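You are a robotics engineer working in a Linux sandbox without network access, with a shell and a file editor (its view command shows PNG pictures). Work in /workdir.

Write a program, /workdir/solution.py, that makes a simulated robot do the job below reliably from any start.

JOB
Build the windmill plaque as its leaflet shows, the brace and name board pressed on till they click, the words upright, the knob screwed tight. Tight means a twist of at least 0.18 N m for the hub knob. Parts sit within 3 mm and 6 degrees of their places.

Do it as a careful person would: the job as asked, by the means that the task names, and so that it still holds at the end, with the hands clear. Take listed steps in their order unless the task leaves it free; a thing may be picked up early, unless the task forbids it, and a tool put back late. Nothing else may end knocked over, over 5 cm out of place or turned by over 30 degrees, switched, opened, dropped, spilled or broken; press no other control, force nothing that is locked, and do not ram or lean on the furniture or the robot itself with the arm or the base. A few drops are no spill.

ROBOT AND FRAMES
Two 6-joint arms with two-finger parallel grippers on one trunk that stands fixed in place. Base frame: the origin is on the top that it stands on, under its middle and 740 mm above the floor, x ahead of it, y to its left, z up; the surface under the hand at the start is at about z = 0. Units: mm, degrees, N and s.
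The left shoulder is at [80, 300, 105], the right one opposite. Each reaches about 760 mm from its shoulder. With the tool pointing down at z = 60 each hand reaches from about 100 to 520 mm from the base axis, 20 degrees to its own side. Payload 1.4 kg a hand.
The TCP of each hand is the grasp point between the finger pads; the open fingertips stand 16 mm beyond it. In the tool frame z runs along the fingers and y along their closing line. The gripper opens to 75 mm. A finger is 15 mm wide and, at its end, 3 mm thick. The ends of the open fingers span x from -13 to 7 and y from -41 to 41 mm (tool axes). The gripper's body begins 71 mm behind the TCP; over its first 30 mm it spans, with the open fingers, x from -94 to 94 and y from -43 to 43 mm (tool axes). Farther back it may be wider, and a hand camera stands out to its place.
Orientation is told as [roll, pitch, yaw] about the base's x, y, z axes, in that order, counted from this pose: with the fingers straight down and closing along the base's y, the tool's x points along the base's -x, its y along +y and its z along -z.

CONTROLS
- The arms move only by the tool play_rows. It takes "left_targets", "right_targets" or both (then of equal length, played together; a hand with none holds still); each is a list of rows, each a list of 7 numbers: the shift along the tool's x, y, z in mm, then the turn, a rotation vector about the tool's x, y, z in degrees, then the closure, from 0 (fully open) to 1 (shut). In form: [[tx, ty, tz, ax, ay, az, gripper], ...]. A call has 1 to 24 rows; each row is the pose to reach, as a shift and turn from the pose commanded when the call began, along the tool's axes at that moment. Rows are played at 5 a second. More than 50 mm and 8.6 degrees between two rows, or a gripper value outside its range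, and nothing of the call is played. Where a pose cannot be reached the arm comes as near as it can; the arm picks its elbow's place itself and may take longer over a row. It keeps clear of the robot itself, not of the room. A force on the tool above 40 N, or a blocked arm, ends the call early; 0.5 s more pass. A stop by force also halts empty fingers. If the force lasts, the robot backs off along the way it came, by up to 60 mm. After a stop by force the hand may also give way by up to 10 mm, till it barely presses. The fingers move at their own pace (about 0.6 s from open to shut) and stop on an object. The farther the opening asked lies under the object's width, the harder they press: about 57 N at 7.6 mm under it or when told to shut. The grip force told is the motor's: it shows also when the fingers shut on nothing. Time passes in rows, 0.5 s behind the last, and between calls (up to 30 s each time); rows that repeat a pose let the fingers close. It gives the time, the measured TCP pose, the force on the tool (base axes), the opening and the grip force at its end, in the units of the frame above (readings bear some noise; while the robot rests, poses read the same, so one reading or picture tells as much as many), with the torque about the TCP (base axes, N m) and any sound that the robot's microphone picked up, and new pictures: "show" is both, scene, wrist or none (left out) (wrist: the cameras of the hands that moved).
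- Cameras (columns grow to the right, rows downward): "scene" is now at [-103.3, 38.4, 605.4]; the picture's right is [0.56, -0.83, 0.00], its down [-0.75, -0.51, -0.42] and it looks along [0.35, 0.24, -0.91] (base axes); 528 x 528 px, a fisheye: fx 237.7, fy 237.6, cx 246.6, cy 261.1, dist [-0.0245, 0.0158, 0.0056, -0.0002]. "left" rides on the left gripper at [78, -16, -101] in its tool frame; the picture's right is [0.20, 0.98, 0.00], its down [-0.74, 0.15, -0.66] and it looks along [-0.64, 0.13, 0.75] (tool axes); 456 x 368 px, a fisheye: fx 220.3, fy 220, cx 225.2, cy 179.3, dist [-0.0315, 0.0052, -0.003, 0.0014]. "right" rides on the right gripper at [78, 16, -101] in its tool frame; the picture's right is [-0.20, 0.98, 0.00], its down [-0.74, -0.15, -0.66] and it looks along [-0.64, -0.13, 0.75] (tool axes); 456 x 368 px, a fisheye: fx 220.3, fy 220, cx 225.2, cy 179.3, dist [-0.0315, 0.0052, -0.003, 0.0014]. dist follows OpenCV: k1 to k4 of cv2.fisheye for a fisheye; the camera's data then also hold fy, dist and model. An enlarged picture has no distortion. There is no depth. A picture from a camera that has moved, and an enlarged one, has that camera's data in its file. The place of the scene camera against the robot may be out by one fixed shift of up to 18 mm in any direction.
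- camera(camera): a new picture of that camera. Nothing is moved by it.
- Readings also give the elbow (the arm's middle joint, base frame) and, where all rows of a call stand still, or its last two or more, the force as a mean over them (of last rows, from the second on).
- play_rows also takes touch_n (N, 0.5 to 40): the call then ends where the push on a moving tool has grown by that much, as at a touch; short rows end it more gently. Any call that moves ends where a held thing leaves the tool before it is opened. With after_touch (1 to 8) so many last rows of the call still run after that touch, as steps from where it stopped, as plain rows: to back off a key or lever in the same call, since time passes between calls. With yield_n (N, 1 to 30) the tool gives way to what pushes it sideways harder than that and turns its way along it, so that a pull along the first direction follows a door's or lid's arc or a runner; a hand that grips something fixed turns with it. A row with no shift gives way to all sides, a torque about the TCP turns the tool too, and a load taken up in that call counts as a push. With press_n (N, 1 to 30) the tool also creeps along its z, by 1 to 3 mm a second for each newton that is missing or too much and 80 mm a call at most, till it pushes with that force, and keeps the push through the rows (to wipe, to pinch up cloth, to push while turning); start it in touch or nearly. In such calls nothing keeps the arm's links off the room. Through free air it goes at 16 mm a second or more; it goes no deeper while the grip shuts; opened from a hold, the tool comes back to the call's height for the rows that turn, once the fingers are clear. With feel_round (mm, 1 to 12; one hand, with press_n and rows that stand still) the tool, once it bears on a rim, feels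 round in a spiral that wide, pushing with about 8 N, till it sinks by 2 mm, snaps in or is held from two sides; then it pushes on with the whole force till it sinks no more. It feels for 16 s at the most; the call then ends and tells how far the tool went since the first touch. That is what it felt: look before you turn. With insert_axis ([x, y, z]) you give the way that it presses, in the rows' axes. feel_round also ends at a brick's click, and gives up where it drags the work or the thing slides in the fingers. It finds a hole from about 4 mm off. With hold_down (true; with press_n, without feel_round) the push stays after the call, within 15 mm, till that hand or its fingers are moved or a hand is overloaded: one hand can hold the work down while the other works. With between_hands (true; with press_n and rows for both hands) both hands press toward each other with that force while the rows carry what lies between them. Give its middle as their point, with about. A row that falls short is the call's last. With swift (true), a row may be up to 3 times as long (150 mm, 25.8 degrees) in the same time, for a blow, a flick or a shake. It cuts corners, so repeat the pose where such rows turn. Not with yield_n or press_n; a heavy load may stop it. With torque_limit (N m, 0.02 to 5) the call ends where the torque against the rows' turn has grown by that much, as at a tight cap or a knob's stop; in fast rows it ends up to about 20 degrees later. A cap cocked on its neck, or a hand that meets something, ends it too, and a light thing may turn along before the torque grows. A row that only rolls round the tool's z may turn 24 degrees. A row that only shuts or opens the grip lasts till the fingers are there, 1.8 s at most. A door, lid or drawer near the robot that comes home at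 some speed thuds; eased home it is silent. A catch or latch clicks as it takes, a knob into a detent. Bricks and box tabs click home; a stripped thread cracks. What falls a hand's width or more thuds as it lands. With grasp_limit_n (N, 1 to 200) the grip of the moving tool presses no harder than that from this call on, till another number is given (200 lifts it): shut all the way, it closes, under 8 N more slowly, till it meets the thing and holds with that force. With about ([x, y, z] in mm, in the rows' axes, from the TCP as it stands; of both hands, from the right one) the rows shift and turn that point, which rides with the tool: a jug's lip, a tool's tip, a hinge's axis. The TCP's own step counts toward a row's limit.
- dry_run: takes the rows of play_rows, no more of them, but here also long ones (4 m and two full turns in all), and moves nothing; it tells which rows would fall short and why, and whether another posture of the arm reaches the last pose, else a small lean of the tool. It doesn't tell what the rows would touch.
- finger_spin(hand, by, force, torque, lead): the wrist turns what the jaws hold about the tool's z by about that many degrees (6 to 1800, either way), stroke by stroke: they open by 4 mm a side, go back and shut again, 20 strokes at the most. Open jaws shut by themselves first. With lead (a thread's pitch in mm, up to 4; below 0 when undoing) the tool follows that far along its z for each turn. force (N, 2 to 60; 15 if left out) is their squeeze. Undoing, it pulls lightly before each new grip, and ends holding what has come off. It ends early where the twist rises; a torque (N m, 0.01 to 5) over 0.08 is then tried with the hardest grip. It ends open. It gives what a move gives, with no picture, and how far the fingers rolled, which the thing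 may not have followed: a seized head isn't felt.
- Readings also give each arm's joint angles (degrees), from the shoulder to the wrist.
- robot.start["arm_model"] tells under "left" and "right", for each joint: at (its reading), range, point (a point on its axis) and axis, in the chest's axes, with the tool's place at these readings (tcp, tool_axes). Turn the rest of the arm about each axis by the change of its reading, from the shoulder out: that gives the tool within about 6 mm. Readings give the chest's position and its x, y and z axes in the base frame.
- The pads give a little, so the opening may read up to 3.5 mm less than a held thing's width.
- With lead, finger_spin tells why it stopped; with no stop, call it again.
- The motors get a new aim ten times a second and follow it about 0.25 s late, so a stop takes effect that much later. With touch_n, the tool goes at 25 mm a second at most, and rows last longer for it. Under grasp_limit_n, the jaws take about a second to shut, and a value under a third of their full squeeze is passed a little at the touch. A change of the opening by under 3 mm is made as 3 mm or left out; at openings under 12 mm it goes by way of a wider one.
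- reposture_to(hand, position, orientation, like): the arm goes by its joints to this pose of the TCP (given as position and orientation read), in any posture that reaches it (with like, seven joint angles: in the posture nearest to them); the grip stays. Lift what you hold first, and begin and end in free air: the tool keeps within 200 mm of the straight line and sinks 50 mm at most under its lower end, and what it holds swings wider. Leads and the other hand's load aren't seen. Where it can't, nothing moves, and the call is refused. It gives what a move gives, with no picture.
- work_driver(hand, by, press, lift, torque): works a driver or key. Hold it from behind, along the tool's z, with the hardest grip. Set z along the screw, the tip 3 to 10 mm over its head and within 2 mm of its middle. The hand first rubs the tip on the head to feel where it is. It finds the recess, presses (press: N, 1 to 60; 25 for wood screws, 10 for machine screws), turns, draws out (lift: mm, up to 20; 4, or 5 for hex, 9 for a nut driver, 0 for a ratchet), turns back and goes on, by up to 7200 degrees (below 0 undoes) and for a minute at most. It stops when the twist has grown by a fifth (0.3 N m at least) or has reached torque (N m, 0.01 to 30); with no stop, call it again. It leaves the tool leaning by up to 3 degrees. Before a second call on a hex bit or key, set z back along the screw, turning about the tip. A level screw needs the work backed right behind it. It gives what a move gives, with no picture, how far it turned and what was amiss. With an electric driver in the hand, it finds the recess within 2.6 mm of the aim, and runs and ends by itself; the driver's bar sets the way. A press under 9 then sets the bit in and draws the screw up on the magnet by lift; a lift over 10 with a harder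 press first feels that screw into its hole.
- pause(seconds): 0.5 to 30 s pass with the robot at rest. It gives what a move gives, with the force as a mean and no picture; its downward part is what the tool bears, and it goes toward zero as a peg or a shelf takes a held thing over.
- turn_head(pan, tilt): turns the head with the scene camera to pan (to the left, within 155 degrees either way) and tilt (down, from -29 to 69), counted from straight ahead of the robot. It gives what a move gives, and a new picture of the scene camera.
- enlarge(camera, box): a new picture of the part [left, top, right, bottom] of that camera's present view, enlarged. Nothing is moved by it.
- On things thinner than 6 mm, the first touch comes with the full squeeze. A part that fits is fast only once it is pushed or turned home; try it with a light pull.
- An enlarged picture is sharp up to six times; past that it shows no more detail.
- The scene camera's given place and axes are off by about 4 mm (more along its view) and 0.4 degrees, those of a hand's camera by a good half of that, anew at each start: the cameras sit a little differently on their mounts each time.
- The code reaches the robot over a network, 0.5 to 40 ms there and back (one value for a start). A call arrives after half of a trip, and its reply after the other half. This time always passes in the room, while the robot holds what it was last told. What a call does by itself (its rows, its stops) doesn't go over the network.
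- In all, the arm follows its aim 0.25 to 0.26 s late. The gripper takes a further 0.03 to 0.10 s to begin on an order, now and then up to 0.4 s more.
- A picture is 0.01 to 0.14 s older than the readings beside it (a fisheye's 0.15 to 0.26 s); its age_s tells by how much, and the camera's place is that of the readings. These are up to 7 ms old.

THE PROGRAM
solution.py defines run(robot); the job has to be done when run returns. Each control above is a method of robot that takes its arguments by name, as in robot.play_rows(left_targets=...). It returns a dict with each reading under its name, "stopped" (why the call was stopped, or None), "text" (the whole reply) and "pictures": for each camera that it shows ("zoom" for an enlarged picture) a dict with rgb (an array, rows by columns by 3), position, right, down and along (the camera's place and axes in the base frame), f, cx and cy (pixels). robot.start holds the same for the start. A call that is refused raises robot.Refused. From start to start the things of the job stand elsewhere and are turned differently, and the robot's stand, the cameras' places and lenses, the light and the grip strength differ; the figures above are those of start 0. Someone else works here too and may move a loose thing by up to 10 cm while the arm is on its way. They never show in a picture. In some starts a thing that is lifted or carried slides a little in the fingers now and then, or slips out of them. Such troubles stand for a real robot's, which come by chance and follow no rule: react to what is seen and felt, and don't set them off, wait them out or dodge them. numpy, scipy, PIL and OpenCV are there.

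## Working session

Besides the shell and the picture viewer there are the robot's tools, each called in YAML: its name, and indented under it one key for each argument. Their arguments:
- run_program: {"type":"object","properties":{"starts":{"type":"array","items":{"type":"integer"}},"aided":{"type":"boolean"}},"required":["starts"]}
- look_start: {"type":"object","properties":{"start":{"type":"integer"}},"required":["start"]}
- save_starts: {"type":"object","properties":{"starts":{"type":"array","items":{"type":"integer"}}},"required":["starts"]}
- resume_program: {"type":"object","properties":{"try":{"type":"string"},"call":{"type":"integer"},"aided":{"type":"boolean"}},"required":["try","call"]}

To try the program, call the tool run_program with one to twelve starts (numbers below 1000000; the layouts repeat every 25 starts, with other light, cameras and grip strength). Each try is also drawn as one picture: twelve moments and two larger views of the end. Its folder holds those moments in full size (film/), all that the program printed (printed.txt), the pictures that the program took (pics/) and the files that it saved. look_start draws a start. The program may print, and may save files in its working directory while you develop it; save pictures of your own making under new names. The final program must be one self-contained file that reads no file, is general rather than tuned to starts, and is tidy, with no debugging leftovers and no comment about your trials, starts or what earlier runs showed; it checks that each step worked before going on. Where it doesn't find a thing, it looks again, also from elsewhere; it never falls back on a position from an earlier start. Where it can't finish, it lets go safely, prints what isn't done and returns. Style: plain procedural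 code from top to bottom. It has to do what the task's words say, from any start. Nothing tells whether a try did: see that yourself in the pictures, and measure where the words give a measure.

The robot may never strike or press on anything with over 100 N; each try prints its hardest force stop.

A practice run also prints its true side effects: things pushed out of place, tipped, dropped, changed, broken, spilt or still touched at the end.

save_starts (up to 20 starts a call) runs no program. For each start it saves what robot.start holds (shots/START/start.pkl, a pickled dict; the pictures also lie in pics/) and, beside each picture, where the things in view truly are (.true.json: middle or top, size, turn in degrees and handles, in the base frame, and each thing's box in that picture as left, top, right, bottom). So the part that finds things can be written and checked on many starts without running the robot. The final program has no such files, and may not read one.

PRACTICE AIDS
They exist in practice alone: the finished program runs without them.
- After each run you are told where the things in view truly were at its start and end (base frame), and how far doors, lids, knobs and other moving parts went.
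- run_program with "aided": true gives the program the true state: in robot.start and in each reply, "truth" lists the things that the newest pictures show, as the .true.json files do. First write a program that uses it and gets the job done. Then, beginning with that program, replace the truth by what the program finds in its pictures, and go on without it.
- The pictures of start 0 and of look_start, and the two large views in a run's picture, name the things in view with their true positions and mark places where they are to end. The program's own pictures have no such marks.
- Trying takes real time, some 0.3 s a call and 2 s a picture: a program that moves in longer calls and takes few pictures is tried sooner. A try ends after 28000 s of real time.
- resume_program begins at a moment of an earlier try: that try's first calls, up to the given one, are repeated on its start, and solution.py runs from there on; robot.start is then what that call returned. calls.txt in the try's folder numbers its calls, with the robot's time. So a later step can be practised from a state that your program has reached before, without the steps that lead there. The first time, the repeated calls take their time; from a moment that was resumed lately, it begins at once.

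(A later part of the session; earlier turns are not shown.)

```bash
cd /workdir/dev && cat src/30_cam.py src/05_dbg.py && cat v1.py g1.py && for r in 11 13; do echo == $r; ./lg 034_start$r 0 9999 'TROUBLE|verify|plan |picked'; done
```

```text
# ---------------------------------------------------------------- pictures

def picture(data, gains):
    """A picture with its lens and its colours; gains are that camera's last white balance, kept up to date."""
    pose = shift(*data["position"])
    pose[:3, :3] = Rotation.from_matrix(np.column_stack([data["right"], data["down"], data["along"]])).as_matrix()
    rgb = np.ascontiguousarray(data["rgb"], np.float32)
    return {"rgb": rgb, "pose": pose, "paints": paints(rgb, gains),
            "src": DBG["last"], "gains": gains.copy(),  # dbg
            "focal": np.array([data["f"], data.get("fy", data["f"])], float),
            "centre": np.array([data["cx"], data["cy"]], float),
            "dist": np.array(data["dist"], float) if data.get("model") == "fisheye" else None}


def paints(rgb, gains):
    """How green, red, black and white each pixel is, after a white balance on the mat."""
    smooth = cv2.GaussianBlur(rgb, (0, 0), 0.7)
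    red, green, blue = np.moveaxis(smooth, 2, 0)
    mat = (green > 1.17 * red) & (green > 1.05 * blue) & (green > 45)
    if mat.mean() > 0.03:
        gains[:] = np.array([81.0, 115.0, 90.0]) / np.median(smooth[mat], axis=0)
    red, green, blue = np.moveaxis(np.log(smooth * gains + 8), 2, 0)
    light = np.maximum(red, green)
    greenish = expit((green - red - 0.16) / 0.03) * expit((green - blue - 0.07) / 0.04)
    reddish = expit((red - green - 0.45) / 0.06)
    plain = (1 - greenish) * (1 - reddish)
    wood = np.median(np.r_[(blue - red)[(np.abs(blue - red + 0.33) < 0.13) & (plain > 0.9)], [-0.27] * 2000])
    cool = expit((blue - red - 0.6 * wood) / 0.025)
    bright = expit((light - math.log(100)) / 0.07)
    return {"green": greenish, "red": reddish * expit((blue - green + 0.3) / 0.04),
            "black": plain * (1 - bright) * expit((blue - red + 0.25) / 0.05),
            "white": np.maximum(plain * bright * cool, expit((smooth.min(axis=2) - 243) / 2))}


def bend(dist, angle):
    square = angle * angle
    return angle * (1 + square * (dist[0] + square * (dist[1] + square * (dist[2] + square * dist[3]))))


def project(pic, points):
    local = carry(inv(pic["pose"]), points)
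    if pic["dist"] is None:
        scale = 1 / np.maximum(local[..., 2], 1e-3)
    else:
        radius = np.hypot(local[..., 0], local[..., 1]) + 1e-9
        scale = bend(pic["dist"], np.minimum(np.arctan2(radius, local[..., 2]), 1.5)) / radius
    return pic["centre"] + pic["focal"] * local[..., :2] * scale[..., None]


def in_view(pic, pixels, border=2.0):
    height, width = pic["rgb"].shape[:2]
    inside = ((pixels >= border) & (pixels <= np.array([width, height]) - 1 - border)).all(axis=-1)
    if pic["dist"] is not None:
        inside &= np.linalg.norm((pixels - pic["centre"]) / pic["focal"], axis=-1) < 0.97
    return inside


def sample(image, pixels):
    """The image at an array of rows of pixels."""
    if not pixels.size:
        return np.zeros(pixels.shape[:2] + image.shape[2:])
    return cv2.remap(np.asarray(image, np.float32), np.asarray(pixels, np.float32), None, cv2.INTER_LINEAR,
                     borderMode=cv2.BORDER_REPLICATE)


def unseen(pic, points, blockers):
    """Which points lie outside the picture or behind one of the blockers (body, pose, margin)."""
    out = ~in_view(pic, project(pic, points))
    for body, pose, margin in blockers:
        out[~out] = hidden(body, pose, pic["pose"][:3, 3], points[~out], margin)
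    return out


def outline(pic, body, pose, blockers=(), spacing=5.0):
    """Points along those edges of a body that the picture shows, with their outward normals in the picture."""
    eye = pic["pose"][:3, 3]
    edges = body["edges"]
    facing = np.einsum("nkj,nj->nk", edges[:, 2:], unit(carry(inv(pose), eye) - edges[:, 0]))
    rim = (facing[:, 0] > 0) != (facing[:, 1] > 0)
    shown = np.flatnonzero(rim | ((facing.min(axis=1) > 0.1) & body["sharp"]))
    ends = unit(carry(pose, edges[shown, :2]) - eye)
    span = np.arccos(np.clip((ends[:, 0] * ends[:, 1]).sum(axis=1), -1, 1)) * pic["focal"][0] / spacing
    counts = np.diff(np.r_[0, np.floor(np.cumsum(span) + 0.5)]).astype(int)
    edge = np.repeat(shown, counts)
    share = (np.arange(len(edge)) - np.repeat(np.cumsum(counts) - counts, counts) + 0.5) / np.repeat(counts, counts)
    way = (edges[edge, 1] - edges[edge, 0]) @ pose[:3, :3].T
    points = carry(pose, edges[edge, 0]) + way * share[:, None]
    outward = unit(edges[edge, 2] + edges[edge, 3]) @ pose[:3, :3].T
    keep = ~unseen(pic, points + 0.1 * outward, [*blockers, (body, pose, 0.0)])
    edge, way, points, outward = edge[keep], unit(way[keep]), points[keep], outward[keep]
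    pixels = project(pic, points)
    across = unit(np.cross(way, points - eye))
    across *= np.where((across * outward).sum(axis=1) < 0, -1.0, 1.0)[:, None]
    tangent = unit(project(pic, points + 0.1 * way) - pixels)
    normal = np.c_[-tangent[:, 1], tangent[:, 0]]
    scale = ((project(pic, points + 0.1 * across) - pixels) * normal).sum(axis=1) / 0.1
    return {"points": points, "pixels": pixels, "normal": normal * np.sign(scale)[:, None],
            "across": across * np.abs(scale)[:, None], "paint": body["paint"][edge],
            "edge": edge, "share": share[keep],  # dbg
            "rim": rim[edge] & ~hidden(body, pose, eye, eye + 3 * (points + 0.5 * across - eye))}


def leverage(edge, pose):
    """How many pixels each point of an outline moves outward for each component of a nudge of that pose."""
    return np.c_[edge["across"], np.radians(np.cross(edge["points"] - pose[:3, 3], edge["across"]))]


def crossings(edge, reach):
    """Rows of pixels across an outline, from inside to outside."""
    return edge["pixels"][:, None] + np.arange(-reach - 4, reach + 5)[:, None] * edge["normal"][:, None]


def contrast(pic, edge, reach):
    """How strong an edge, or the thin line that is drawn there, shows at each step across an outline."""
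    rows = crossings(edge, reach)
    along = 1.5 * edge["normal"][:, None, ::-1] * [-1, 1]
    colours = sum(sample(pic["rgb"], rows + side * along) for side in (-1, 0, 1)) / 3
    grey = colours.mean(axis=2)
    step = np.sqrt((gaussian_filter1d(colours, 1.0, axis=1, order=1) ** 2).mean(axis=2))
    hollow = gaussian_filter1d(grey, 1.5, axis=1, order=2)
    paint = edge["paint"][:, None]
    strength = np.select([paint == "groove", paint == "grid"], [3 * hollow, -6 * hollow], step)
    strength *= 10 / np.sqrt(gaussian_filter1d(grey, 3.0, axis=1) + 10) * in_view(pic, rows, 1.0)
    return np.maximum(strength, 0)[:, 4:-4]


def likeness(pic, edge, reach):
    """How well each step across an outline passes for it, from 0 to 1: its colour has to end there."""
    rows = crossings(edge, reach)
    lines = np.isin(edge["paint"], ("grid", "groove"))
    out = np.minimum(contrast(pic, edge, reach) / 6, 1.0) * np.where(lines, 0.6, 0.2)[:, None]
    for paint, image in pic["paints"].items():
        chosen = edge["rim"] & (edge["paint"] == paint)
        values = sample(image, rows[chosen])
        fall = (values[:, 2:-6] - values[:, 6:-2]) * in_view(pic, rows[chosen, 4:-4], 3.0)
        out[chosen] = np.maximum(out[chosen], fall)
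    return out


def nearest_edges(pic, edge, reach):
    """How far out from each point of an outline the picture's edge lies, and how strong it is."""
    strength = contrast(pic, edge, reach)
    before, here, after = strength[:, :-2], strength[:, 1:-1], strength[:, 2:]
    steps = np.arange(1 - reach, reach)
    peaks = here * (here >= before) * (here > after)
    best = np.arange(len(peaks)), np.argmax(np.minimum(peaks, 12 + 0.2 * peaks) * np.exp(-2 * (steps / reach) ** 2), 1)
    fine = 0.5 * (before[best] - after[best]) / np.minimum(before[best] - 2 * here[best] + after[best], -1e-6)
    return steps[best[1]] + np.clip(fine, -0.5, 0.5), peaks[best]


import pickle, copy, os, time, gzip, glob
DBG = {"n": 0, "calls": 0, "file": None, "on": os.path.basename(os.getcwd()) != "dev", "t": time.time(), "truth": {}, "last": (None, 2)}
np.set_printoptions(suppress=True, precision=2, linewidth=200)


def note(*a):
    text = " ".join("%.2f" % x if isinstance(x, float) else str(x) for x in a)
    if DBG["on"]:
        DBG["file"] = DBG["file"] or open("log.txt", "w")
        print("[%d]" % DBG["calls"], text, file=DBG["file"], flush=True)
    elif DBG.get("say"):
        print(text)


def packed(x):
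    if isinstance(x, dict):
        if "paints" in x:
            return {k: v for k, v in x.items() if k not in ("paints", "rgb")}
        if "planes" in x:
            for k, v in BODY.items():
                if v is x: return "BODY:" + k
        return {k: packed(v) for k, v in x.items() if k not in ("robot", "pictures", "truth")}
    return type(x)(packed(v) for v in x) if isinstance(x, (list, tuple)) else x


def unpacked(x, folder=None):
    if isinstance(x, str) and x.startswith("BODY:"): return BODY[x[5:]]
    if isinstance(x, dict):
        if "png" in x or "src" in x:
            q = {k: v for k, v in x.items() if k != "png"}
            if "src" in x: q["src"] = (x["src"][0] or folder, x["src"][1])
            q["rgb"] = (cv2.imdecode(x["png"], 1) if "png" in x else cv2.imread(sorted(glob.glob(q["src"][0] + "/pics/*.png"), key=lambda f: int(os.path.basename(f).split("_")[0]))[q["src"][1]])[..., ::-1]).astype(np.float32)
            q["paints"] = paints(q["rgb"], np.array(x.get("gains", np.ones(3))))
            return q
        return {k: unpacked(v, folder) for k, v in x.items()}
    return type(x)(unpacked(v, folder) for v in x) if isinstance(x, (list, tuple)) else x


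def raw_kept(f):
    data = open(f, "rb").read()
    return pickle.loads(gzip.decompress(data) if data[:2] == b"\x1f\x8b" else data)


def kept(f):
    a, t = raw_kept(f)
    return unpacked(a, os.path.dirname(os.path.dirname(f))), t


def keep(name, *args):
    if DBG["on"]:
        os.makedirs("keep", exist_ok=True)
        DBG["n"] += 1
        open("keep/%04d_%04d_%s.pkl" % (DBG["calls"], DBG["n"], name), "wb").write(gzip.compress(pickle.dumps((packed(args), DBG["truth"])), 1))


def thaw(robot, run, call, name):
    a, _ = kept(sorted(glob.glob("/workdir/runs/%s/keep/%04d_*_%s.pkl" % (run, call, name)))[0])
    a[0]["robot"] = robot
    if "permits" not in a[0]: a[0].update(permits={}, failed={h: [] for h in HANDS})
    for k in ("tight", "straight"): a[0].setdefault(k, False)
    DBG["calls"], DBG["last"] = call, (None, len(robot.start.get("pictures") or ()) - 1)
    return a


def record(control, arguments, reply):
    DBG["calls"] += 1
    if time.time() - DBG["t"] > 5400: raise RuntimeError("wall clock")
    DBG["last"] = (None, DBG["last"][1] + len(reply.get("pictures") or ()))
    if "truth" in reply and reply.get("pictures"): DBG["truth"] = reply["truth"]
    if DBG["on"]:
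        with open("replies.pkl", "ab") as f:
            pickle.dump((DBG["calls"], control, arguments, {k: v for k, v in reply.items() if k != "pictures"}), f)


from env import *
# v1.py RUN name calls...   : overlay of kept shots
run=sys.argv[1];ims=[]
for c in sys.argv[2:]:
    if not c.isdigit(): continue
    fs=[f for f in sorted(glob.glob(f'../runs/{run}/keep/{int(c):04d}_*')) if any(k in f for k in('see_load','verify','examine'))]
    a,_=kept(fs[-1]);cell,shot=a[:2];h=shot['hand'];arm=cell['arms'][h]
    items=[cell['plaque'],*cell['mounted']];bl=shot['blockers']
    if 'see_load' in fs[-1]:
        see_load(cell,h,shot);items.append(thing(arm['load'],shot['pose']@inv(arm['mount'])@arm['grip'],FIXED));bl=bl[:-1]
    else: items.append(a[2])
    for pic in shot['pics'][::-1][:2 if '-w' in sys.argv else 1]:
        im=pic['rgb'].copy() if '-r' not in sys.argv else None
        g=0.6
        im=np.clip(255*(pic['rgb']/255)**g,0,255).astype(np.uint8);up=1.5;im=cv2.resize(im,None,fx=up,fy=up,interpolation=cv2.INTER_CUBIC)
        for it in items if '-r' not in sys.argv else []:
            o=outline(pic,it['body'],it['pose'],bl+[(x['body'],x['pose'],.2) for x in items if x is not it],4)
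            for u,v in (o['pixels']+.5)*up-.5: cv2.circle(im,(int(round(u)),int(round(v))),0,(0,255,255) if it is items[-1] else (255,255,0),-1)
        cv2.putText(im,c,(5,20),0,.7,(255,0,255),2);ims.append(im)
H=max(i.shape[0] for i in ims);W=max(i.shape[1] for i in ims);n=min(3,len(ims));ims+=[np.zeros((1,1,3),np.uint8)]*(-len(ims)%n)
ims=[np.pad(i,((0,H-i.shape[0]),(0,W-i.shape[1]),(0,0))) for i in ims]
cv2.imwrite('/workdir/pics/m.png',np.vstack([np.hstack(ims[i:i+n]) for i in range(0,len(ims),n)])[...,::-1])
from env import *
import env
def why(cell,hand,part,tool):
    arm=cell['arms'][hand];j=readings_for(arm,tool)
    if j is None: return 'far'
    s=slack(arm,j)
    if s.min()<2.5: return 'j%d %.0f'%(s.argmin()+1,s.min())
    c=crowding(cell,hand,part['kind'],tool,obstacles(cell,hand,[part]))
    return 'crowd %.1f eff %.1f'%(c,effort(arm,[tool]))
if __name__=='__main__':
    env.permitted=lambda *a:True
    f=sorted(glob.glob('../runs/030_start9/keep/0324_*advance*'))[0]
    (cell,),_=kept(f);part=cell['loose'][-1]
    print(part['pose'],cell['arms']['right']['error'][:11])
    for cost,grip in GRIPS['red sail']:
        tool=part['pose']@inv(grip);g=gap(DOWN,inv(grip))
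        print('%.0f'%cost,inv(grip)[:3,3],tool[:3,2],why(cell,'right',part,tool),readings_for(cell['arms']['right'],tool).round())
    f=sorted(glob.glob('../runs/030_start9/keep/0324_*examine*'))[0]
    (c2,shot,_),_=kept(f)
    cv2.imwrite('../pics/m.png',np.hstack([overlay(p,[part],1)[:368] for p in shot['pics']])[...,::-1])
== 11
[25] plan leg [13.2, 4.2] [422.57 353.65 8.98] left direct
[31] plan leg [15.6, 9.2] [422.01 354.05 8.99] left direct
[40] picked leg [0.32 0.51 1.47 0.18 -0.11 0.26] 13.00
[63] verify leg 143 0.89 [0.02 -0.26 -0.15 -0.09 -0.61 -0.22]
[66] plan leg [inf, 25.9] [413.92 423.41 8.95] left relay
[71] plan leg [-1.3] [413.94 423.98 8.97] left direct
[80] picked leg [-0.22 -0.1 0.63 0.05 -0.08 0.23] 13.00
[103] verify leg 144 0.86 [-0.34 0.24 -0.08 0.13 0.43 -0.04]
[104] plan brace [inf, inf, 2.0] [275.1 367.67 8.97] left direct
[112] plan brace [inf, inf, -0.8] [274.37 367.6 8.97] left direct
[121] picked brace [-0.12 -0.16 0.69 -0.05 -0.08 -0.42] 13.20
[153] verify brace 201 0.81 [-0.9 0.13 -0.1 -0. 0.94 0.3 ]
[168] plan name board [0.9] [37.55 495.53 0. ] left direct
[173] plan name board [0.1] [37.85 495.6 0.03] left direct
[182] picked name board [0.05 0.61 0.25 -0.02 0.01 0.03] 27.20
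[205] verify name board 273 0.86 [-0.25 0.01 -0.18 -0.19 0.44 0.01]
[207] plan wheel [3.0] [408.94 587.13 9.13] left direct
[211] plan wheel [-3.4] [409.4 587.4 9.15] left direct
[220] picked wheel [0.34 -0.69 1.91 -0.1 0.01 -0.13] 53.60
[251] verify wheel 1120 0.68 [-0.22 -0.34 0.68 -0.11 -0.15 -0. ]
[257] plan red sail [inf, 41.6, 6.4, 9.3] [361.35 -27.89 9.01] left direct
[263] plan red sail [inf, 41.8, 11.8, 0.4] [361.7 -27.76 9. ] left direct
[272] picked red sail [0.02 0.53 1.03 -0.03 0.06 0.06] 9.20
[293] verify red sail 146 0.92 [-0.79 0.9 -0.29 -0.15 0.07 -0.61]
[295] plan red sail [inf, 43.8, 10.6] [123.99 1.35 8.43] left direct
[339] plan red sail [inf, 43.7, 21.2, 18.6, 18.8, 13.0] [123.44 -1.51 5.08] right relay
[355] picked red sail [2.04 0.2 1.39 5.81 1.52 0.24] 9.20
[365] plan red sail [inf, 33.5, 2.3] [220. -30. 9.] left direct
[373] plan red sail [inf, 33.3, -3.7] [220.21 -29.52 9.09] left direct
[382] picked red sail [-0.37 -0.5 0.69 -0.15 0.08 0.04] 9.20
[403] verify red sail 282 0.88 [0.09 0.44 0.25 0.42 0.15 0.07]
[420] plan red sail [inf, 33.3, 19.3, 19.5] [346.32 -256.9 8.94] right relay
[436] plan red sail [41.1, inf, 19.5, 13.3] [345.29 -256.01 8.98] right relay
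[445] picked red sail [0.44 0.45 0.55 0.1 0.1 0.05] 9.20
[456] plan red sail [40.5, 3.2] [190. -30. 9.] left direct
[464] plan red sail [41.5, -2.8] [191.25 -29.94 9.09] left direct
[473] picked red sail [0.1 0.16 -0.33 -0.08 -0.13 -0.1 ] 9.20
[502] verify red sail 285 0.90 [-0.27 1.71 0.63 -5.22 -0.78 -0.04]
[502] TROUBLE the red sail does not sit right
[506] plan red sail [inf, 12.7] [348.17 233.78 61.47] left direct
[510] TROUBLE the red sail is not where it was seen
[525] plan red sail [inf, 19.5] [205.66 -229.49 9. ] right relay
[539] plan red sail [45.9, 13.5] [206.32 -229.03 8.96] right relay
[548] picked red sail [0.19 0.87 0.44 -0.09 0.15 -0.23] 9.20
[558] plan red sail [10.9] [190. -30. 9.] left direct
[564] plan red sail [4.9] [190.65 -30.46 9.03] left direct
[573] picked red sail [-0.03 0.49 0.61 -0.18 -0.01 -0.17] 9.00
[595] TROUBLE the left arm does not get there
[611] plan red sail [13.4] [220. 0. 9.] left direct
[615] plan red sail [7.4] [219.82 -0.75 9.02] left direct
[624] picked red sail [-0.49 0.48 0.51 -0.11 -0.08 0.09] 9.20
[736] TROUBLE the red sail does not go onto its seat
[763] plan red sail [15.9, 39.0] [220. 0. 9.] left direct
[769] plan red sail [3.6] [221.66 -1.62 9.01] left direct
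[778] picked red sail [-0.29 0.17 0.76 -0.02 0.17 0.06] 9.20
[894] TROUBLE the red sail does not go onto its seat
[895] TROUBLE there is no room to put the red sail down
[896] TROUBLE there is no room to put the red sail down
[897] TROUBLE there is no room to put the red sail down
[898] TROUBLE there is no room to put the red sail down
[899] TROUBLE there is no room to put the red sail down
[900] TROUBLE there is no room to put the red sail down
[901] TROUBLE there is no room to put the red sail down
[902] TROUBLE there is no room to put the red sail down
[903] TROUBLE there is no room to put the red sail down
[904] TROUBLE there is no room to put the red sail down
[905] TROUBLE there is no room to put the red sail down
[906] TROUBLE there is no room to put the red sail down
== 13
[22] plan leg [4.9, 5.0] [422.03 177.77 8.98] left direct
[28] plan leg [5.0, -1.1] [421.25 177.79 9. ] left direct
[37] picked leg [0.64 0.16 -1.03 0.14 -0.08 0.13] 12.90
[60] verify leg 130 0.87 [0.37 0.08 0.1 0.09 0.37 0.01]
[62] plan leg [5.6] [421.42 131.52 8.98] left direct
[65] plan leg [-0.4] [421.27 131.78 8.99] left direct
[75] picked leg [0.08 0.34 1. -0.12 0.06 -0.07] 12.90
[97] verify leg 152 0.83 [0.34 -0.11 -0.09 -0.08 0.18 0.19]
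[98] plan brace [1.3] [296.4 171.18 8.98] left direct
[102] plan brace [-4.7] [296.04 171.38 8.97] left direct
[111] picked brace [-1.14 -1.03 0.88 0.08 0.05 -0.01] 13.30
[138] verify brace 205 0.89 [0.36 -0.35 -0.02 0.04 -0.51 -0.29]
[142] plan name board [1.4] [239.06 367.33 8.99] left direct
[148] plan name board [-4.0] [238.63 367.1 9. ] left direct
[158] picked name board [-0.15 0.44 -0.31 -0.32 0.1 -0.24] 27.20
[182] verify name board 266 0.93 [0.22 -0.26 -0.04 -0.1 -0.13 0.04]
[184] plan wheel [10.3] [410.73 321.96 9.09] left direct
[188] plan wheel [4.3] [410.82 322.74 9.21] left direct
[197] picked wheel [0.02 0.74 0.07 0.09 0.18 0.02] 53.60
[226] verify wheel 1079 0.74 [-0.09 0.32 0.85 -0.08 -0.03 -0.31]
[237] plan red sail [12.8, inf] [383.78 -223.28 8.99] right direct
[249] plan red sail [inf, 6.8] [383.75 -223.35 8.98] right direct
[258] picked red sail [-0.43 0. -0.47 -0.07 0.06 -0.1 ] 9.20
[288] verify red sail 275 0.87 [-1.17 -0.21 0.19 0.09 0.44 -1.53]
[316] plan red sail [inf, 38.8] [157.73 -267.25 6.18] right relay
[369] plan red sail [inf, inf, 29.6, 32.5] [186.47 -405.03 8.99] right relay
[418] plan red sail [inf, inf, 38.7, 23.6] [187.06 -404.55 8.98] right relay
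[427] picked red sail [0.97 -1.22 0.37 0.05 0.1 0.19] 9.20
[441] plan red sail [inf, 4.7] [130. 0. 0.] left direct
[448] plan red sail [inf, -1.3] [130.26 1.97 0.03] left direct
[457] picked red sail [-0.23 -0.3 -0.16 -0.1 0.01 -0.01] 9.20
[504] verify red sail 284 0.89 [-2.11 -0.19 1.27 0.09 -5.4 -0.43]
[504] TROUBLE the red sail does not sit right
[507] plan red sail [inf, 12.2] [309.27 -23.29 62.12] right direct
[511] TROUBLE the red sail is not where it was seen
[540] plan red sail [inf, 40.5] [156.34 -267.98 6.17] right relay
[548] plan red sail [13.6, inf] [314.8 -388.99 9. ] right direct
[551] TROUBLE the red sail is not where it was seen
[572] plan red sail [inf, 17.0, 36.5, 28.2] [297.72 -353.48 9.01] right direct
[578] plan red sail [inf, 11.0] [297.97 -353.08 9.01] right direct
[587] picked red sail [0.95 -0.06 -1. -0.14 0.35 0.1 ] 9.20
[620] TROUBLE the right arm does not get there
[621] TROUBLE there is no room to put the red sail down
[622] TROUBLE there is no room to put the red sail down
[623] TROUBLE there is no room to put the red sail down
[624] TROUBLE there is no room to put the red sail down
[625] TROUBLE there is no room to put the red sail down
[626] TROUBLE there is no room to put the red sail down
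[627] TROUBLE there is no room to put the red sail down
[628] TROUBLE there is no room to put the red sail down
[629] TROUBLE there is no room to put the red sail down
[630] TROUBLE there is no room to put the red sail down
[631] TROUBLE there is no room to put the red sail down
[632] TROUBLE there is no room to put the red sail down
[633] TROUBLE there is no room to put the red sail down
[634] TROUBLE there is no room to put the red sail down
[635] TROUBLE there is no room to put the red sail down
[636] TROUBLE there is no room to put the red sail down
```

```bash
cd /workdir/dev && ./lg 034_start11 473 512; ./lg 034_start13 457 512; python3 v1.py 034_start11 502 403 293
```

```text
[473] picked red sail [0.1 0.16 -0.33 -0.08 -0.13 -0.1 ] 9.20
[477] load red sail [(233, 0.87)] [0.05 0.07 -0.38 -0.52 -0.45 -0.08]
[477] wheel [0.05 0.26 0.78 -0. -0.01 0.79] 638 0.64
[477] off seat [-0.28 -2.06 33.76 -0.71 -0.62 0.24]
[480] load red sail [(233, 0.88)] [0.1 0.08 -0.37 -0.49 -0.35 -0.12]
[480] wheel [0.06 0.3 0.79 0.02 -0.01 0.77] 663 0.60
[480] off seat [-0.01 -0.64 15.88 -0.11 0.04 -0.03]
[481] try [0. 0.] [0.5 -0.54]
[484] stirred [2.67 0.01 9.5 ] [2.4, -1.3, 9.3]
[488] load red sail [(235, 0.88)] [0.07 0.02 -0.22 -0.36 -0.7 -0.19]
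[488] wheel [0.16 0.32 0.82 0.01 -0.01 1.21] 652 0.58
[488] off seat [1.73 0.13 14.77 -0.35 -0.24 -0.7 ]
[489] try [-0.5 1. ] [-0.46 0.37]
[492] stirred [0.3 0.19 5.67] [-1.1, 0.1, -0.6]
[493] down 1.00 [0.55 0.07 4.26] [3.2, -1.5, 9.3]
[494] down -3.00 [0.4 0.84 1.84] [2.8, -1.4, 11.7]
[496] load red sail [(240, 0.8)] [-0.35 -0.1 1.27 0.24 -4. 0.06]
[496] wheel [0. 0. 0. 0. 0. 1.21] 621 0.52
[496] off seat [-0.22 2.65 1.92 -3.16 0.2 -0.34]
[502] verify red sail 285 0.90 [-0.27 1.71 0.63 -5.22 -0.78 -0.04]
[502] TROUBLE the red sail does not sit right
[506] dry left [201.5 -232.88 28.43] every row is in reach
[506] plan red sail [inf, 12.7] [348.17 233.78 61.47] left direct
[510] examined red sail [350.86 235.33 25. ] 94.56 0.00 95 0.18 [-0.02 -0.01 0. 0. -0. -0. ]
[510] ends red sail 0.06
[510] TROUBLE the red sail is not where it was seen
[457] picked red sail [-0.23 -0.3 -0.16 -0.1 0.01 -0.01] 9.20
[461] load red sail [(239, 0.82)] [0.06 -0.38 1.08 0.33 -3.87 -0.4 ]
[461] wheel [-0.24 -0.14 0.67 0.02 -0.04 1.14] 590 0.73
[461] off seat [-2.82 -2.62 32.08 0.12 -3.4 0.08]
[464] load red sail [(241, 0.84)] [0.1 -0.38 1.2 0.39 -3.7 -0.47]
[464] wheel [-0.54 -0.25 0.82 0.01 -0.03 1.14] 665 0.70
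[464] off seat [0.48 0.34 15.61 -0.14 -0.16 0.3 ]
[465] try [0. 0.] [0.69 -0.24]
[468] stirred [1.26 -0.47 8.79] [1.3, -2.1, 7.7]
[472] load red sail [(243, 0.84)] [0.06 -0.37 1.28 0.3 -4.02 -0.51]
[472] wheel [-0.4 -0.35 0.85 0.02 -0.05 1.15] 668 0.70
[472] off seat [0.3 -0.29 14.34 -0. -0.19 -0.26]
[474] try [-1. 0.] [-0.64 -0.55]
[477] stirred [0.83 -1.28 8.79] [-0.3, 1.3, 6.4]
[481] load red sail [(248, 0.81)] [0.12 -0.38 1.22 0.46 -4.11 -0.54]
[481] wheel [-0.32 0.05 0.9 0.02 -0.04 -0.12] 659 0.69
[481] off seat [-0.48 -3.07 13.68 -0.4 -0.02 1.06]
[483] try [2. 0.5] [1.47 0.04]
[486] stirred [0.99 0.04 8.82] [1.9, -1.2, 7.3]
[490] load red sail [(245, 0.8)] [0.18 -0.39 1.19 0.27 -4.04 -0.6 ]
[490] wheel [-0.63 0.2 0.91 0.02 -0.06 -0.18] 655 0.70
[490] off seat [1.44 1.76 15.19 0.2 0.06 0.25]
[491] try [-2. 0.] [-1.98 0.61]
[494] stirred [-0.31 0.49 5.12] [-0.1, -0.7, 1.1]
[495] down 1.00 [-0.2 0.67 4.04] [-3.9, 3.3, 2.9]
[496] down -3.00 [-0.94 0.71 2.63] [0.7, -1.5, 8.8]
[498] load red sail [(255, 0.76), (252, 0.89)] [-0.48 -0.31 1.9 0.19 -6.48 -0.46]
[498] wheel [0. 0. 0. 0. 0. -0.18] 634 0.46
[498] off seat [-2.86 -0.09 3.74 -0.29 -2.6 -0.34]
[504] verify red sail 284 0.89 [-2.11 -0.19 1.27 0.09 -5.4 -0.43]
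[504] TROUBLE the red sail does not sit right
[507] plan red sail [inf, 12.2] [309.27 -23.29 62.12] right direct
[511] examined red sail [309.93 -40.47 25.01] 178.21 0.00 125 0.23 [0.07 0.33 -0.07 -0.02 -0. -0.01]
[511] ends red sail 0.13
[511] TROUBLE the red sail is not where it was seen
```

View /workdir/pics/m.png

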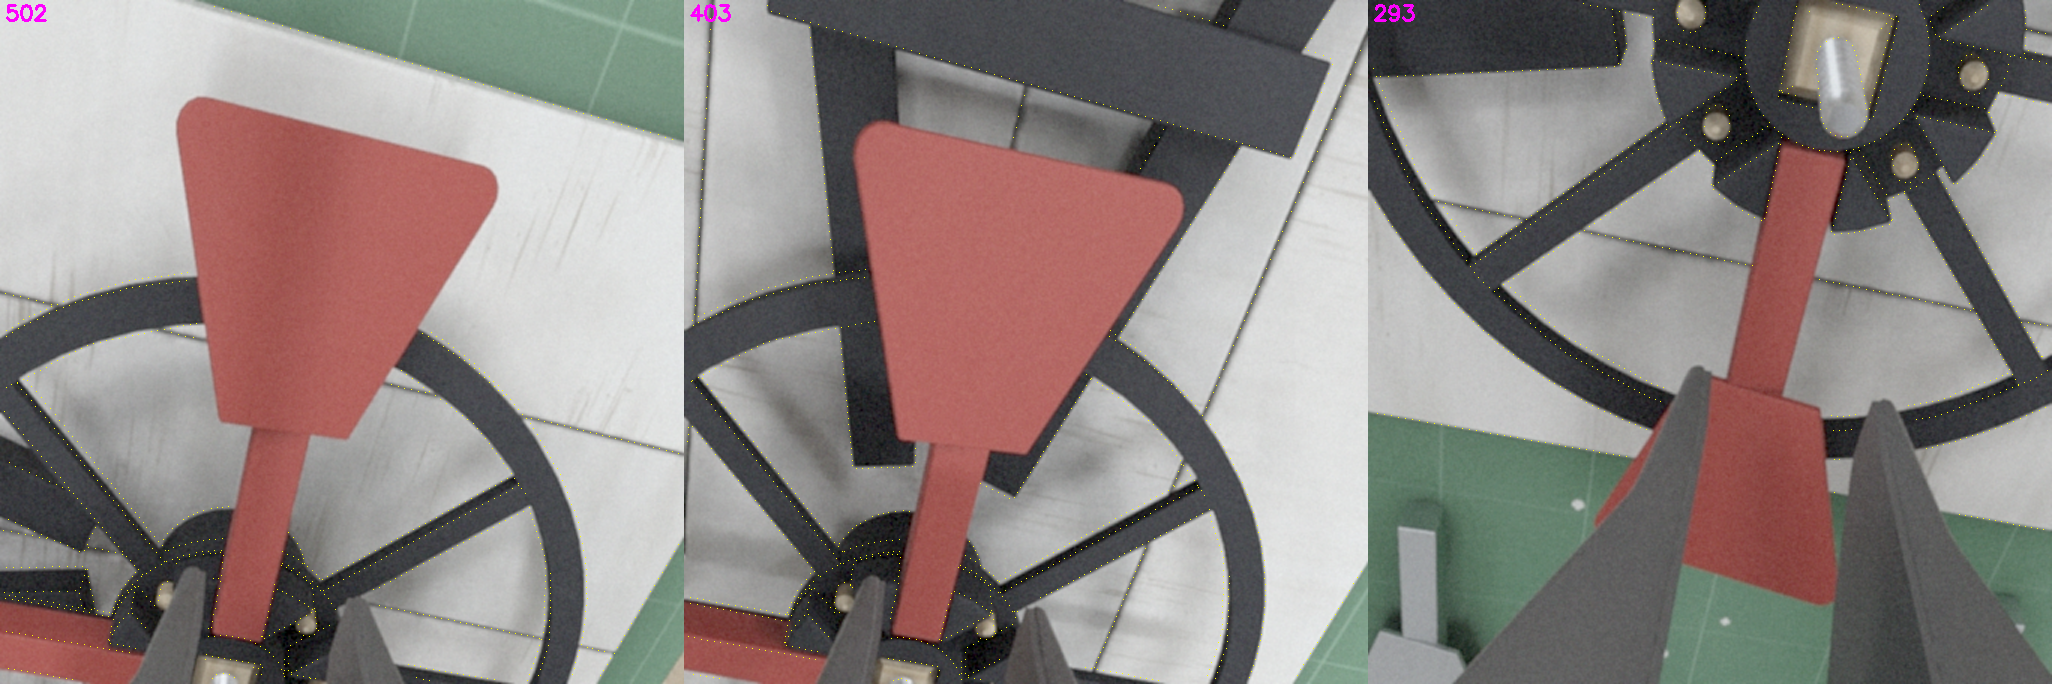

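```bash
cd /workdir && ls -la runs/034_start11 | head -20; cat runs/034_start11/printed.txt | tail -30; for r in runs/029* runs/030* runs/034*; do echo $r; grep -h "verify .* sail" $r/log.txt | sed 's/  */ /g'; done
```

```text
total 2660
drwxr-xr-x  5 agent agent    4096 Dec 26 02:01 .
drwxr-xr-x 61 agent agent    4096 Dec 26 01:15 ..
-rw-r--r--  1 agent agent   18912 Jan  1  1970 calls.txt
drwxr-xr-x  2 agent agent    4096 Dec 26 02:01 film
-rw-r--r--  1 agent agent  996561 Jan  1  1970 film.png
drwxr-xr-x  2 agent agent   20480 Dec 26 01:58 keep
-rw-r--r--  1 agent agent  112662 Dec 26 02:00 log.txt
drwxr-xr-x  2 agent agent   20480 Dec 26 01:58 pics
-rw-r--r--  1 agent agent     219 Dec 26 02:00 printed.txt
-rw-r--r--  1 agent agent 1404509 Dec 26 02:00 replies.pkl
-rw-r--r--  1 agent agent  111223 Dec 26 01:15 solution.py
Not mounted: red sail, red sail, silver sail, silver sail, silver sail, silver sail, cover, knob (there is no room to put the red sail down).
The left hand is not drawn back (there is no room to put the red sail down).
runs/029_start1
[307] verify red sail 154 0.89 [ 0.26 1.34 -0.16 -0.32 -0.19 2.16]
[350] verify red sail 128 0.92 [ 0.56 -0.42 -0.23 -0.19 -0.54 -1.07]
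[391] verify red sail 278 0.90 [-0.03 0.16 0.24 0.44 0.19 -0.1 ]
[522] verify red sail 268 0.88 [-0.34 -0.15 -0.01 0.28 0.53 0.12]
[569] verify silver sail 129 0.77 [-0.21 -0.8 -0.21 -0.15 0.19 -0.48]
[604] verify silver sail 265 0.85 [-0.88 1.96 -1.1 0.47 -0.16 -2.96]
[641] verify silver sail 146 0.78 [-0.05 0.14 0.2 -0.14 -0.48 -0.87]
[694] verify silver sail 271 0.86 [-1.32 0.41 -1.13 -0.12 0.88 -0.25]
runs/029_start2
[334] verify red sail 273 0.93 [ 0.99 1.03 0.12 0.23 0.48 -0.94]
[377] verify red sail 143 0.95 [-0.02 0.61 -0.43 0.06 0.12 0.05]
[443] verify red sail 149 0.94 [-0.16 -0.67 -0.46 -0.34 -0.32 -0.09]
[511] verify red sail 137 0.92 [-0.3 -0.69 0.08 -0.26 -0.55 -1.18]
[554] verify silver sail 143 0.71 [ 0.84 -0.03 -0.18 -0.06 -0.3 -0.93]
[589] verify silver sail 147 0.80 [ 0.53 -0.39 -0.54 -0.35 0.89 -0.26]
[624] verify silver sail 279 0.89 [ 1.2 -0.02 -0.91 0.14 -0.01 1.16]
[660] verify silver sail 133 0.78 [ 0.76 -1.32 -0.07 -0.18 -0.1 -1.44]
runs/029_start5
[287] verify red sail 141 0.95 [-0.26 -0.66 -0.11 -0.12 -0.18 0.05]
[329] verify red sail 280 0.92 [ 1.21 -0.48 0.22 0.34 0.48 0.08]
[375] verify red sail 134 0.92 [-0.57 -0.5 -0.09 -0.27 -0.6 -0.51]
[408] verify red sail 280 0.92 [ 0.21 0.73 0.09 -0.22 0.26 -0.38]
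[443] verify silver sail 146 0.78 [-0.78 0.12 -0.45 -0.22 0.34 -0.93]
[486] verify silver sail 147 0.73 [-0.22 -0.16 0.07 -0.08 -0.73 -0.28]
[519] verify silver sail 257 0.90 [ 1.77 0.29 -1.15 -0.26 0.46 1.27]
[594] verify silver sail 137 0.71 [-0.36 -0.07 0.04 -0.13 -0.21 -0.02]
runs/029_start7
[316] verify red sail 132 0.91 [-0.74 -1.01 -0.43 -0.54 0.56 -1.16]
[350] verify red sail 275 0.91 [ 1.16 -0.37 -0.03 0.5 0.42 0.96]
[394] verify red sail 124 0.92 [-0.2 -0.65 -0.15 0.4 -0.19 -0.23]
[467] verify red sail 283 0.89 [-0.93 0.12 0.56 0.02 0.06 -1.3 ]
[504] verify silver sail 126 0.82 [ 0.42 -1.44 -0.22 -0.23 0.11 -1.7 ]
[548] verify silver sail 143 0.73 [-0.1 0.06 -0.03 0.07 -0.7 -0.03]
[582] verify silver sail 274 0.87 [ 0.76 0.12 -1.1 0.39 0.13 1.21]
[628] verify silver sail 142 0.71 [-0.4 -0.04 -0.57 -0.53 0.62 -0.68]
runs/030_start0
[288] verify red sail 143 0.85 [-0.68 0.31 -0.39 -0.22 0.26 0.62]
[323] verify red sail 145 0.88 [ 0.67 -0.43 -0.21 -0.05 0.01 -0.01]
[367] verify red sail 158 0.88 [-0.23 -0.99 0.17 0.07 0.02 -0.19]
[427] verify red sail 280 0.89 [ 0.19 -0.35 0.23 0.35 0.32 0.85]
[461] verify silver sail 150 0.80 [ 0.58 -0.6 -0.01 -0.06 0.04 -1.35]
[512] verify silver sail 168 0.73 [ 0.09 0.7 -0.13 -0.25 0.07 0.5 ]
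[576] verify silver sail 285 0.78 [ 0.34 0.16 -0.37 -0.23 0.41 -0.85]
[615] verify silver sail 187 0.75 [ 0.39 0.83 -0.2 -0.3 0.08 -0.8 ]
runs/030_start14
[303] verify red sail 148 0.89 [-0.07 -0.64 -0.29 -0.15 -0.01 -0.81]
[342] verify red sail 149 0.89 [ 0.55 0.76 -0.18 -0.67 0.28 0.58]
[379] verify red sail 148 0.89 [ 0.15 0.12 -0.06 -0.07 0.12 -0.61]
[450] verify red sail 275 0.94 [ 0.35 0.85 -0.26 0.22 0.24 -1.12]
[485] verify silver sail 142 0.82 [ 0.68 0.97 -0.57 -0.26 0.08 1.92]
[523] verify silver sail 156 0.83 [ 1.09 -0.6 -0.12 -0.03 0.19 -1.7 ]
[560] verify silver sail 187 0.80 [ 0.6 -0.66 -0.41 -0.06 -0.06 1.51]
[628] verify silver sail 274 0.82 [ 0.76 -0.04 -0.44 0.06 0.36 -0.63]
runs/030_start3
[354] verify red sail 144 0.90 [ 0. -0.43 -0.09 -0.04 -0.37 -0.17]
[409] verify red sail 139 0.90 [-0.55 0.66 -0.36 -0.08 0.08 -1.05]
[444] verify red sail 252 0.92 [ 1.67 -0.56 -0.24 -0.11 0.31 0.83]
[525] verify red sail 164 0.88 [-0.81 -0.25 0.16 -0.33 0.12 0.8 ]
[560] verify silver sail 143 0.75 [-0.28 -0.91 -0.4 0.07 -0.21 -1.42]
[594] verify silver sail 140 0.80 [-0.49 0.12 -0.35 0.14 0.15 -0.04]
[637] verify silver sail 143 0.80 [ 0.56 0.39 -0.58 0.03 0.11 0.19]
[715] verify silver sail 280 0.81 [ 0.44 -0.26 -0.28 -0.19 0.24 -0.27]
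runs/030_start4
[300] verify red sail 182 0.92 [-0.59 -0.84 -0.13 -0.44 -0.44 -0.73]
[375] verify red sail 162 0.90 [ 1.03 -0.14 -0.01 -0.28 -0.43 -1.12]
[415] verify red sail 276 0.93 [ 0.94 1.27 0.17 0.19 0.37 -1.96]
[458] verify red sail 273 0.90 [-0.72 -0.05 0.02 -0.08 -0.1 -0.19]
[503] verify silver sail 152 0.74 [-0.12 0.24 -0.11 -0.02 -0.66 -0.87]
[539] verify silver sail 139 0.76 [-0.06 -0.02 -0.2 -0.24 0.22 -0.05]
[575] verify silver sail 274 0.89 [ 0.75 0.1 -1.1 0.6 0.09 0.92]
runs/030_start6
runs/030_start9
[307] verify red sail 144 0.95 [-0.14 0.65 -0.34 -0.11 0.15 0.14]
[373] verify red sail 135 0.95 [ 0.17 -0.72 -0.09 0.35 -0.22 -0.52]
[414] verify red sail 164 0.92 [-0.67 -0.39 -0.05 -0.37 -0.3 -0.04]
runs/034_start10
runs/034_start11
[293] verify red sail 146 0.92 [-0.79 0.9 -0.29 -0.15 0.07 -0.61]
[403] verify red sail 282 0.88 [0.09 0.44 0.25 0.42 0.15 0.07]
[502] verify red sail 285 0.90 [-0.27 1.71 0.63 -5.22 -0.78 -0.04]
runs/034_start12
[328] verify red sail 149 0.91 [ 0.72 -0.24 -0.05 -0.44 -0.47 -0.85]
[370] verify red sail 280 0.92 [-0.91 0.16 -0.35 0.12 -0.06 -1.7 ]
[403] verify red sail 276 0.93 [-0.01 0.65 0.25 0.2 0.06 -0.22]
[483] verify red sail 159 0.89 [-0.57 -0.86 -0.07 -0.19 -0.49 -0.7 ]
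[517] verify silver sail 145 0.69 [-0.27 1.04 -0.36 -0.55 0.56 0.96]
[553] verify silver sail 130 0.71 [-0.12 -0.98 -0.17 0.06 0.22 -1.22]
[592] verify silver sail 142 0.61 [ 0.25 -0.6 0.01 0.04 -0.38 -0.61]
[626] verify silver sail 292 0.85 [-1.29 -1.44 -0.36 2.94 -2.31 -0.42]
runs/034_start13
[288] verify red sail 275 0.87 [-1.17 -0.21 0.19 0.09 0.44 -1.53]
[504] verify red sail 284 0.89 [-2.11 -0.19 1.27 0.09 -5.4 -0.43]
runs/034_start15
[369] verify red sail 137 0.95 [-0.13 -0.3 -1. -0.24 -0.1 -0.43]
[413] verify red sail 280 0.92 [-0.08 0.2 0.17 -0.28 0.17 -0.47]
[447] verify red sail 134 0.96 [-0.45 -0.6 -0.38 -0.32 -0.12 -0.34]
runs/034_start8
[286] verify red sail 144 0.87 [ 0.11 -1.01 -0.2 -0. 0.03 -1.38]
[336] verify red sail 147 0.90 [ 0.6 0.79 -0.33 -0.19 0.16 1.02]
[377] verify red sail 290 0.91 [ 0.13 2.09 0.06 0.13 0.28 -2.75]
[469] verify red sail 275 0.92 [ 0.32 -0.95 0.21 0.15 -0.23 -0.37]
[507] verify silver sail 145 0.80 [ 0.12 0.37 -0.45 -0.15 -0.09 0.18]
[542] verify silver sail 157 0.82 [ 0.06 -0.45 -0.15 0.11 0.28 -0.65]
[579] verify silver sail 269 0.84 [-0.7 -0.7 -0.45 0.13 0.13 1.18]
[668] verify silver sail 148 0.72 [-0.47 0.11 -0.39 -0.1 -0.25 -0.03]
```

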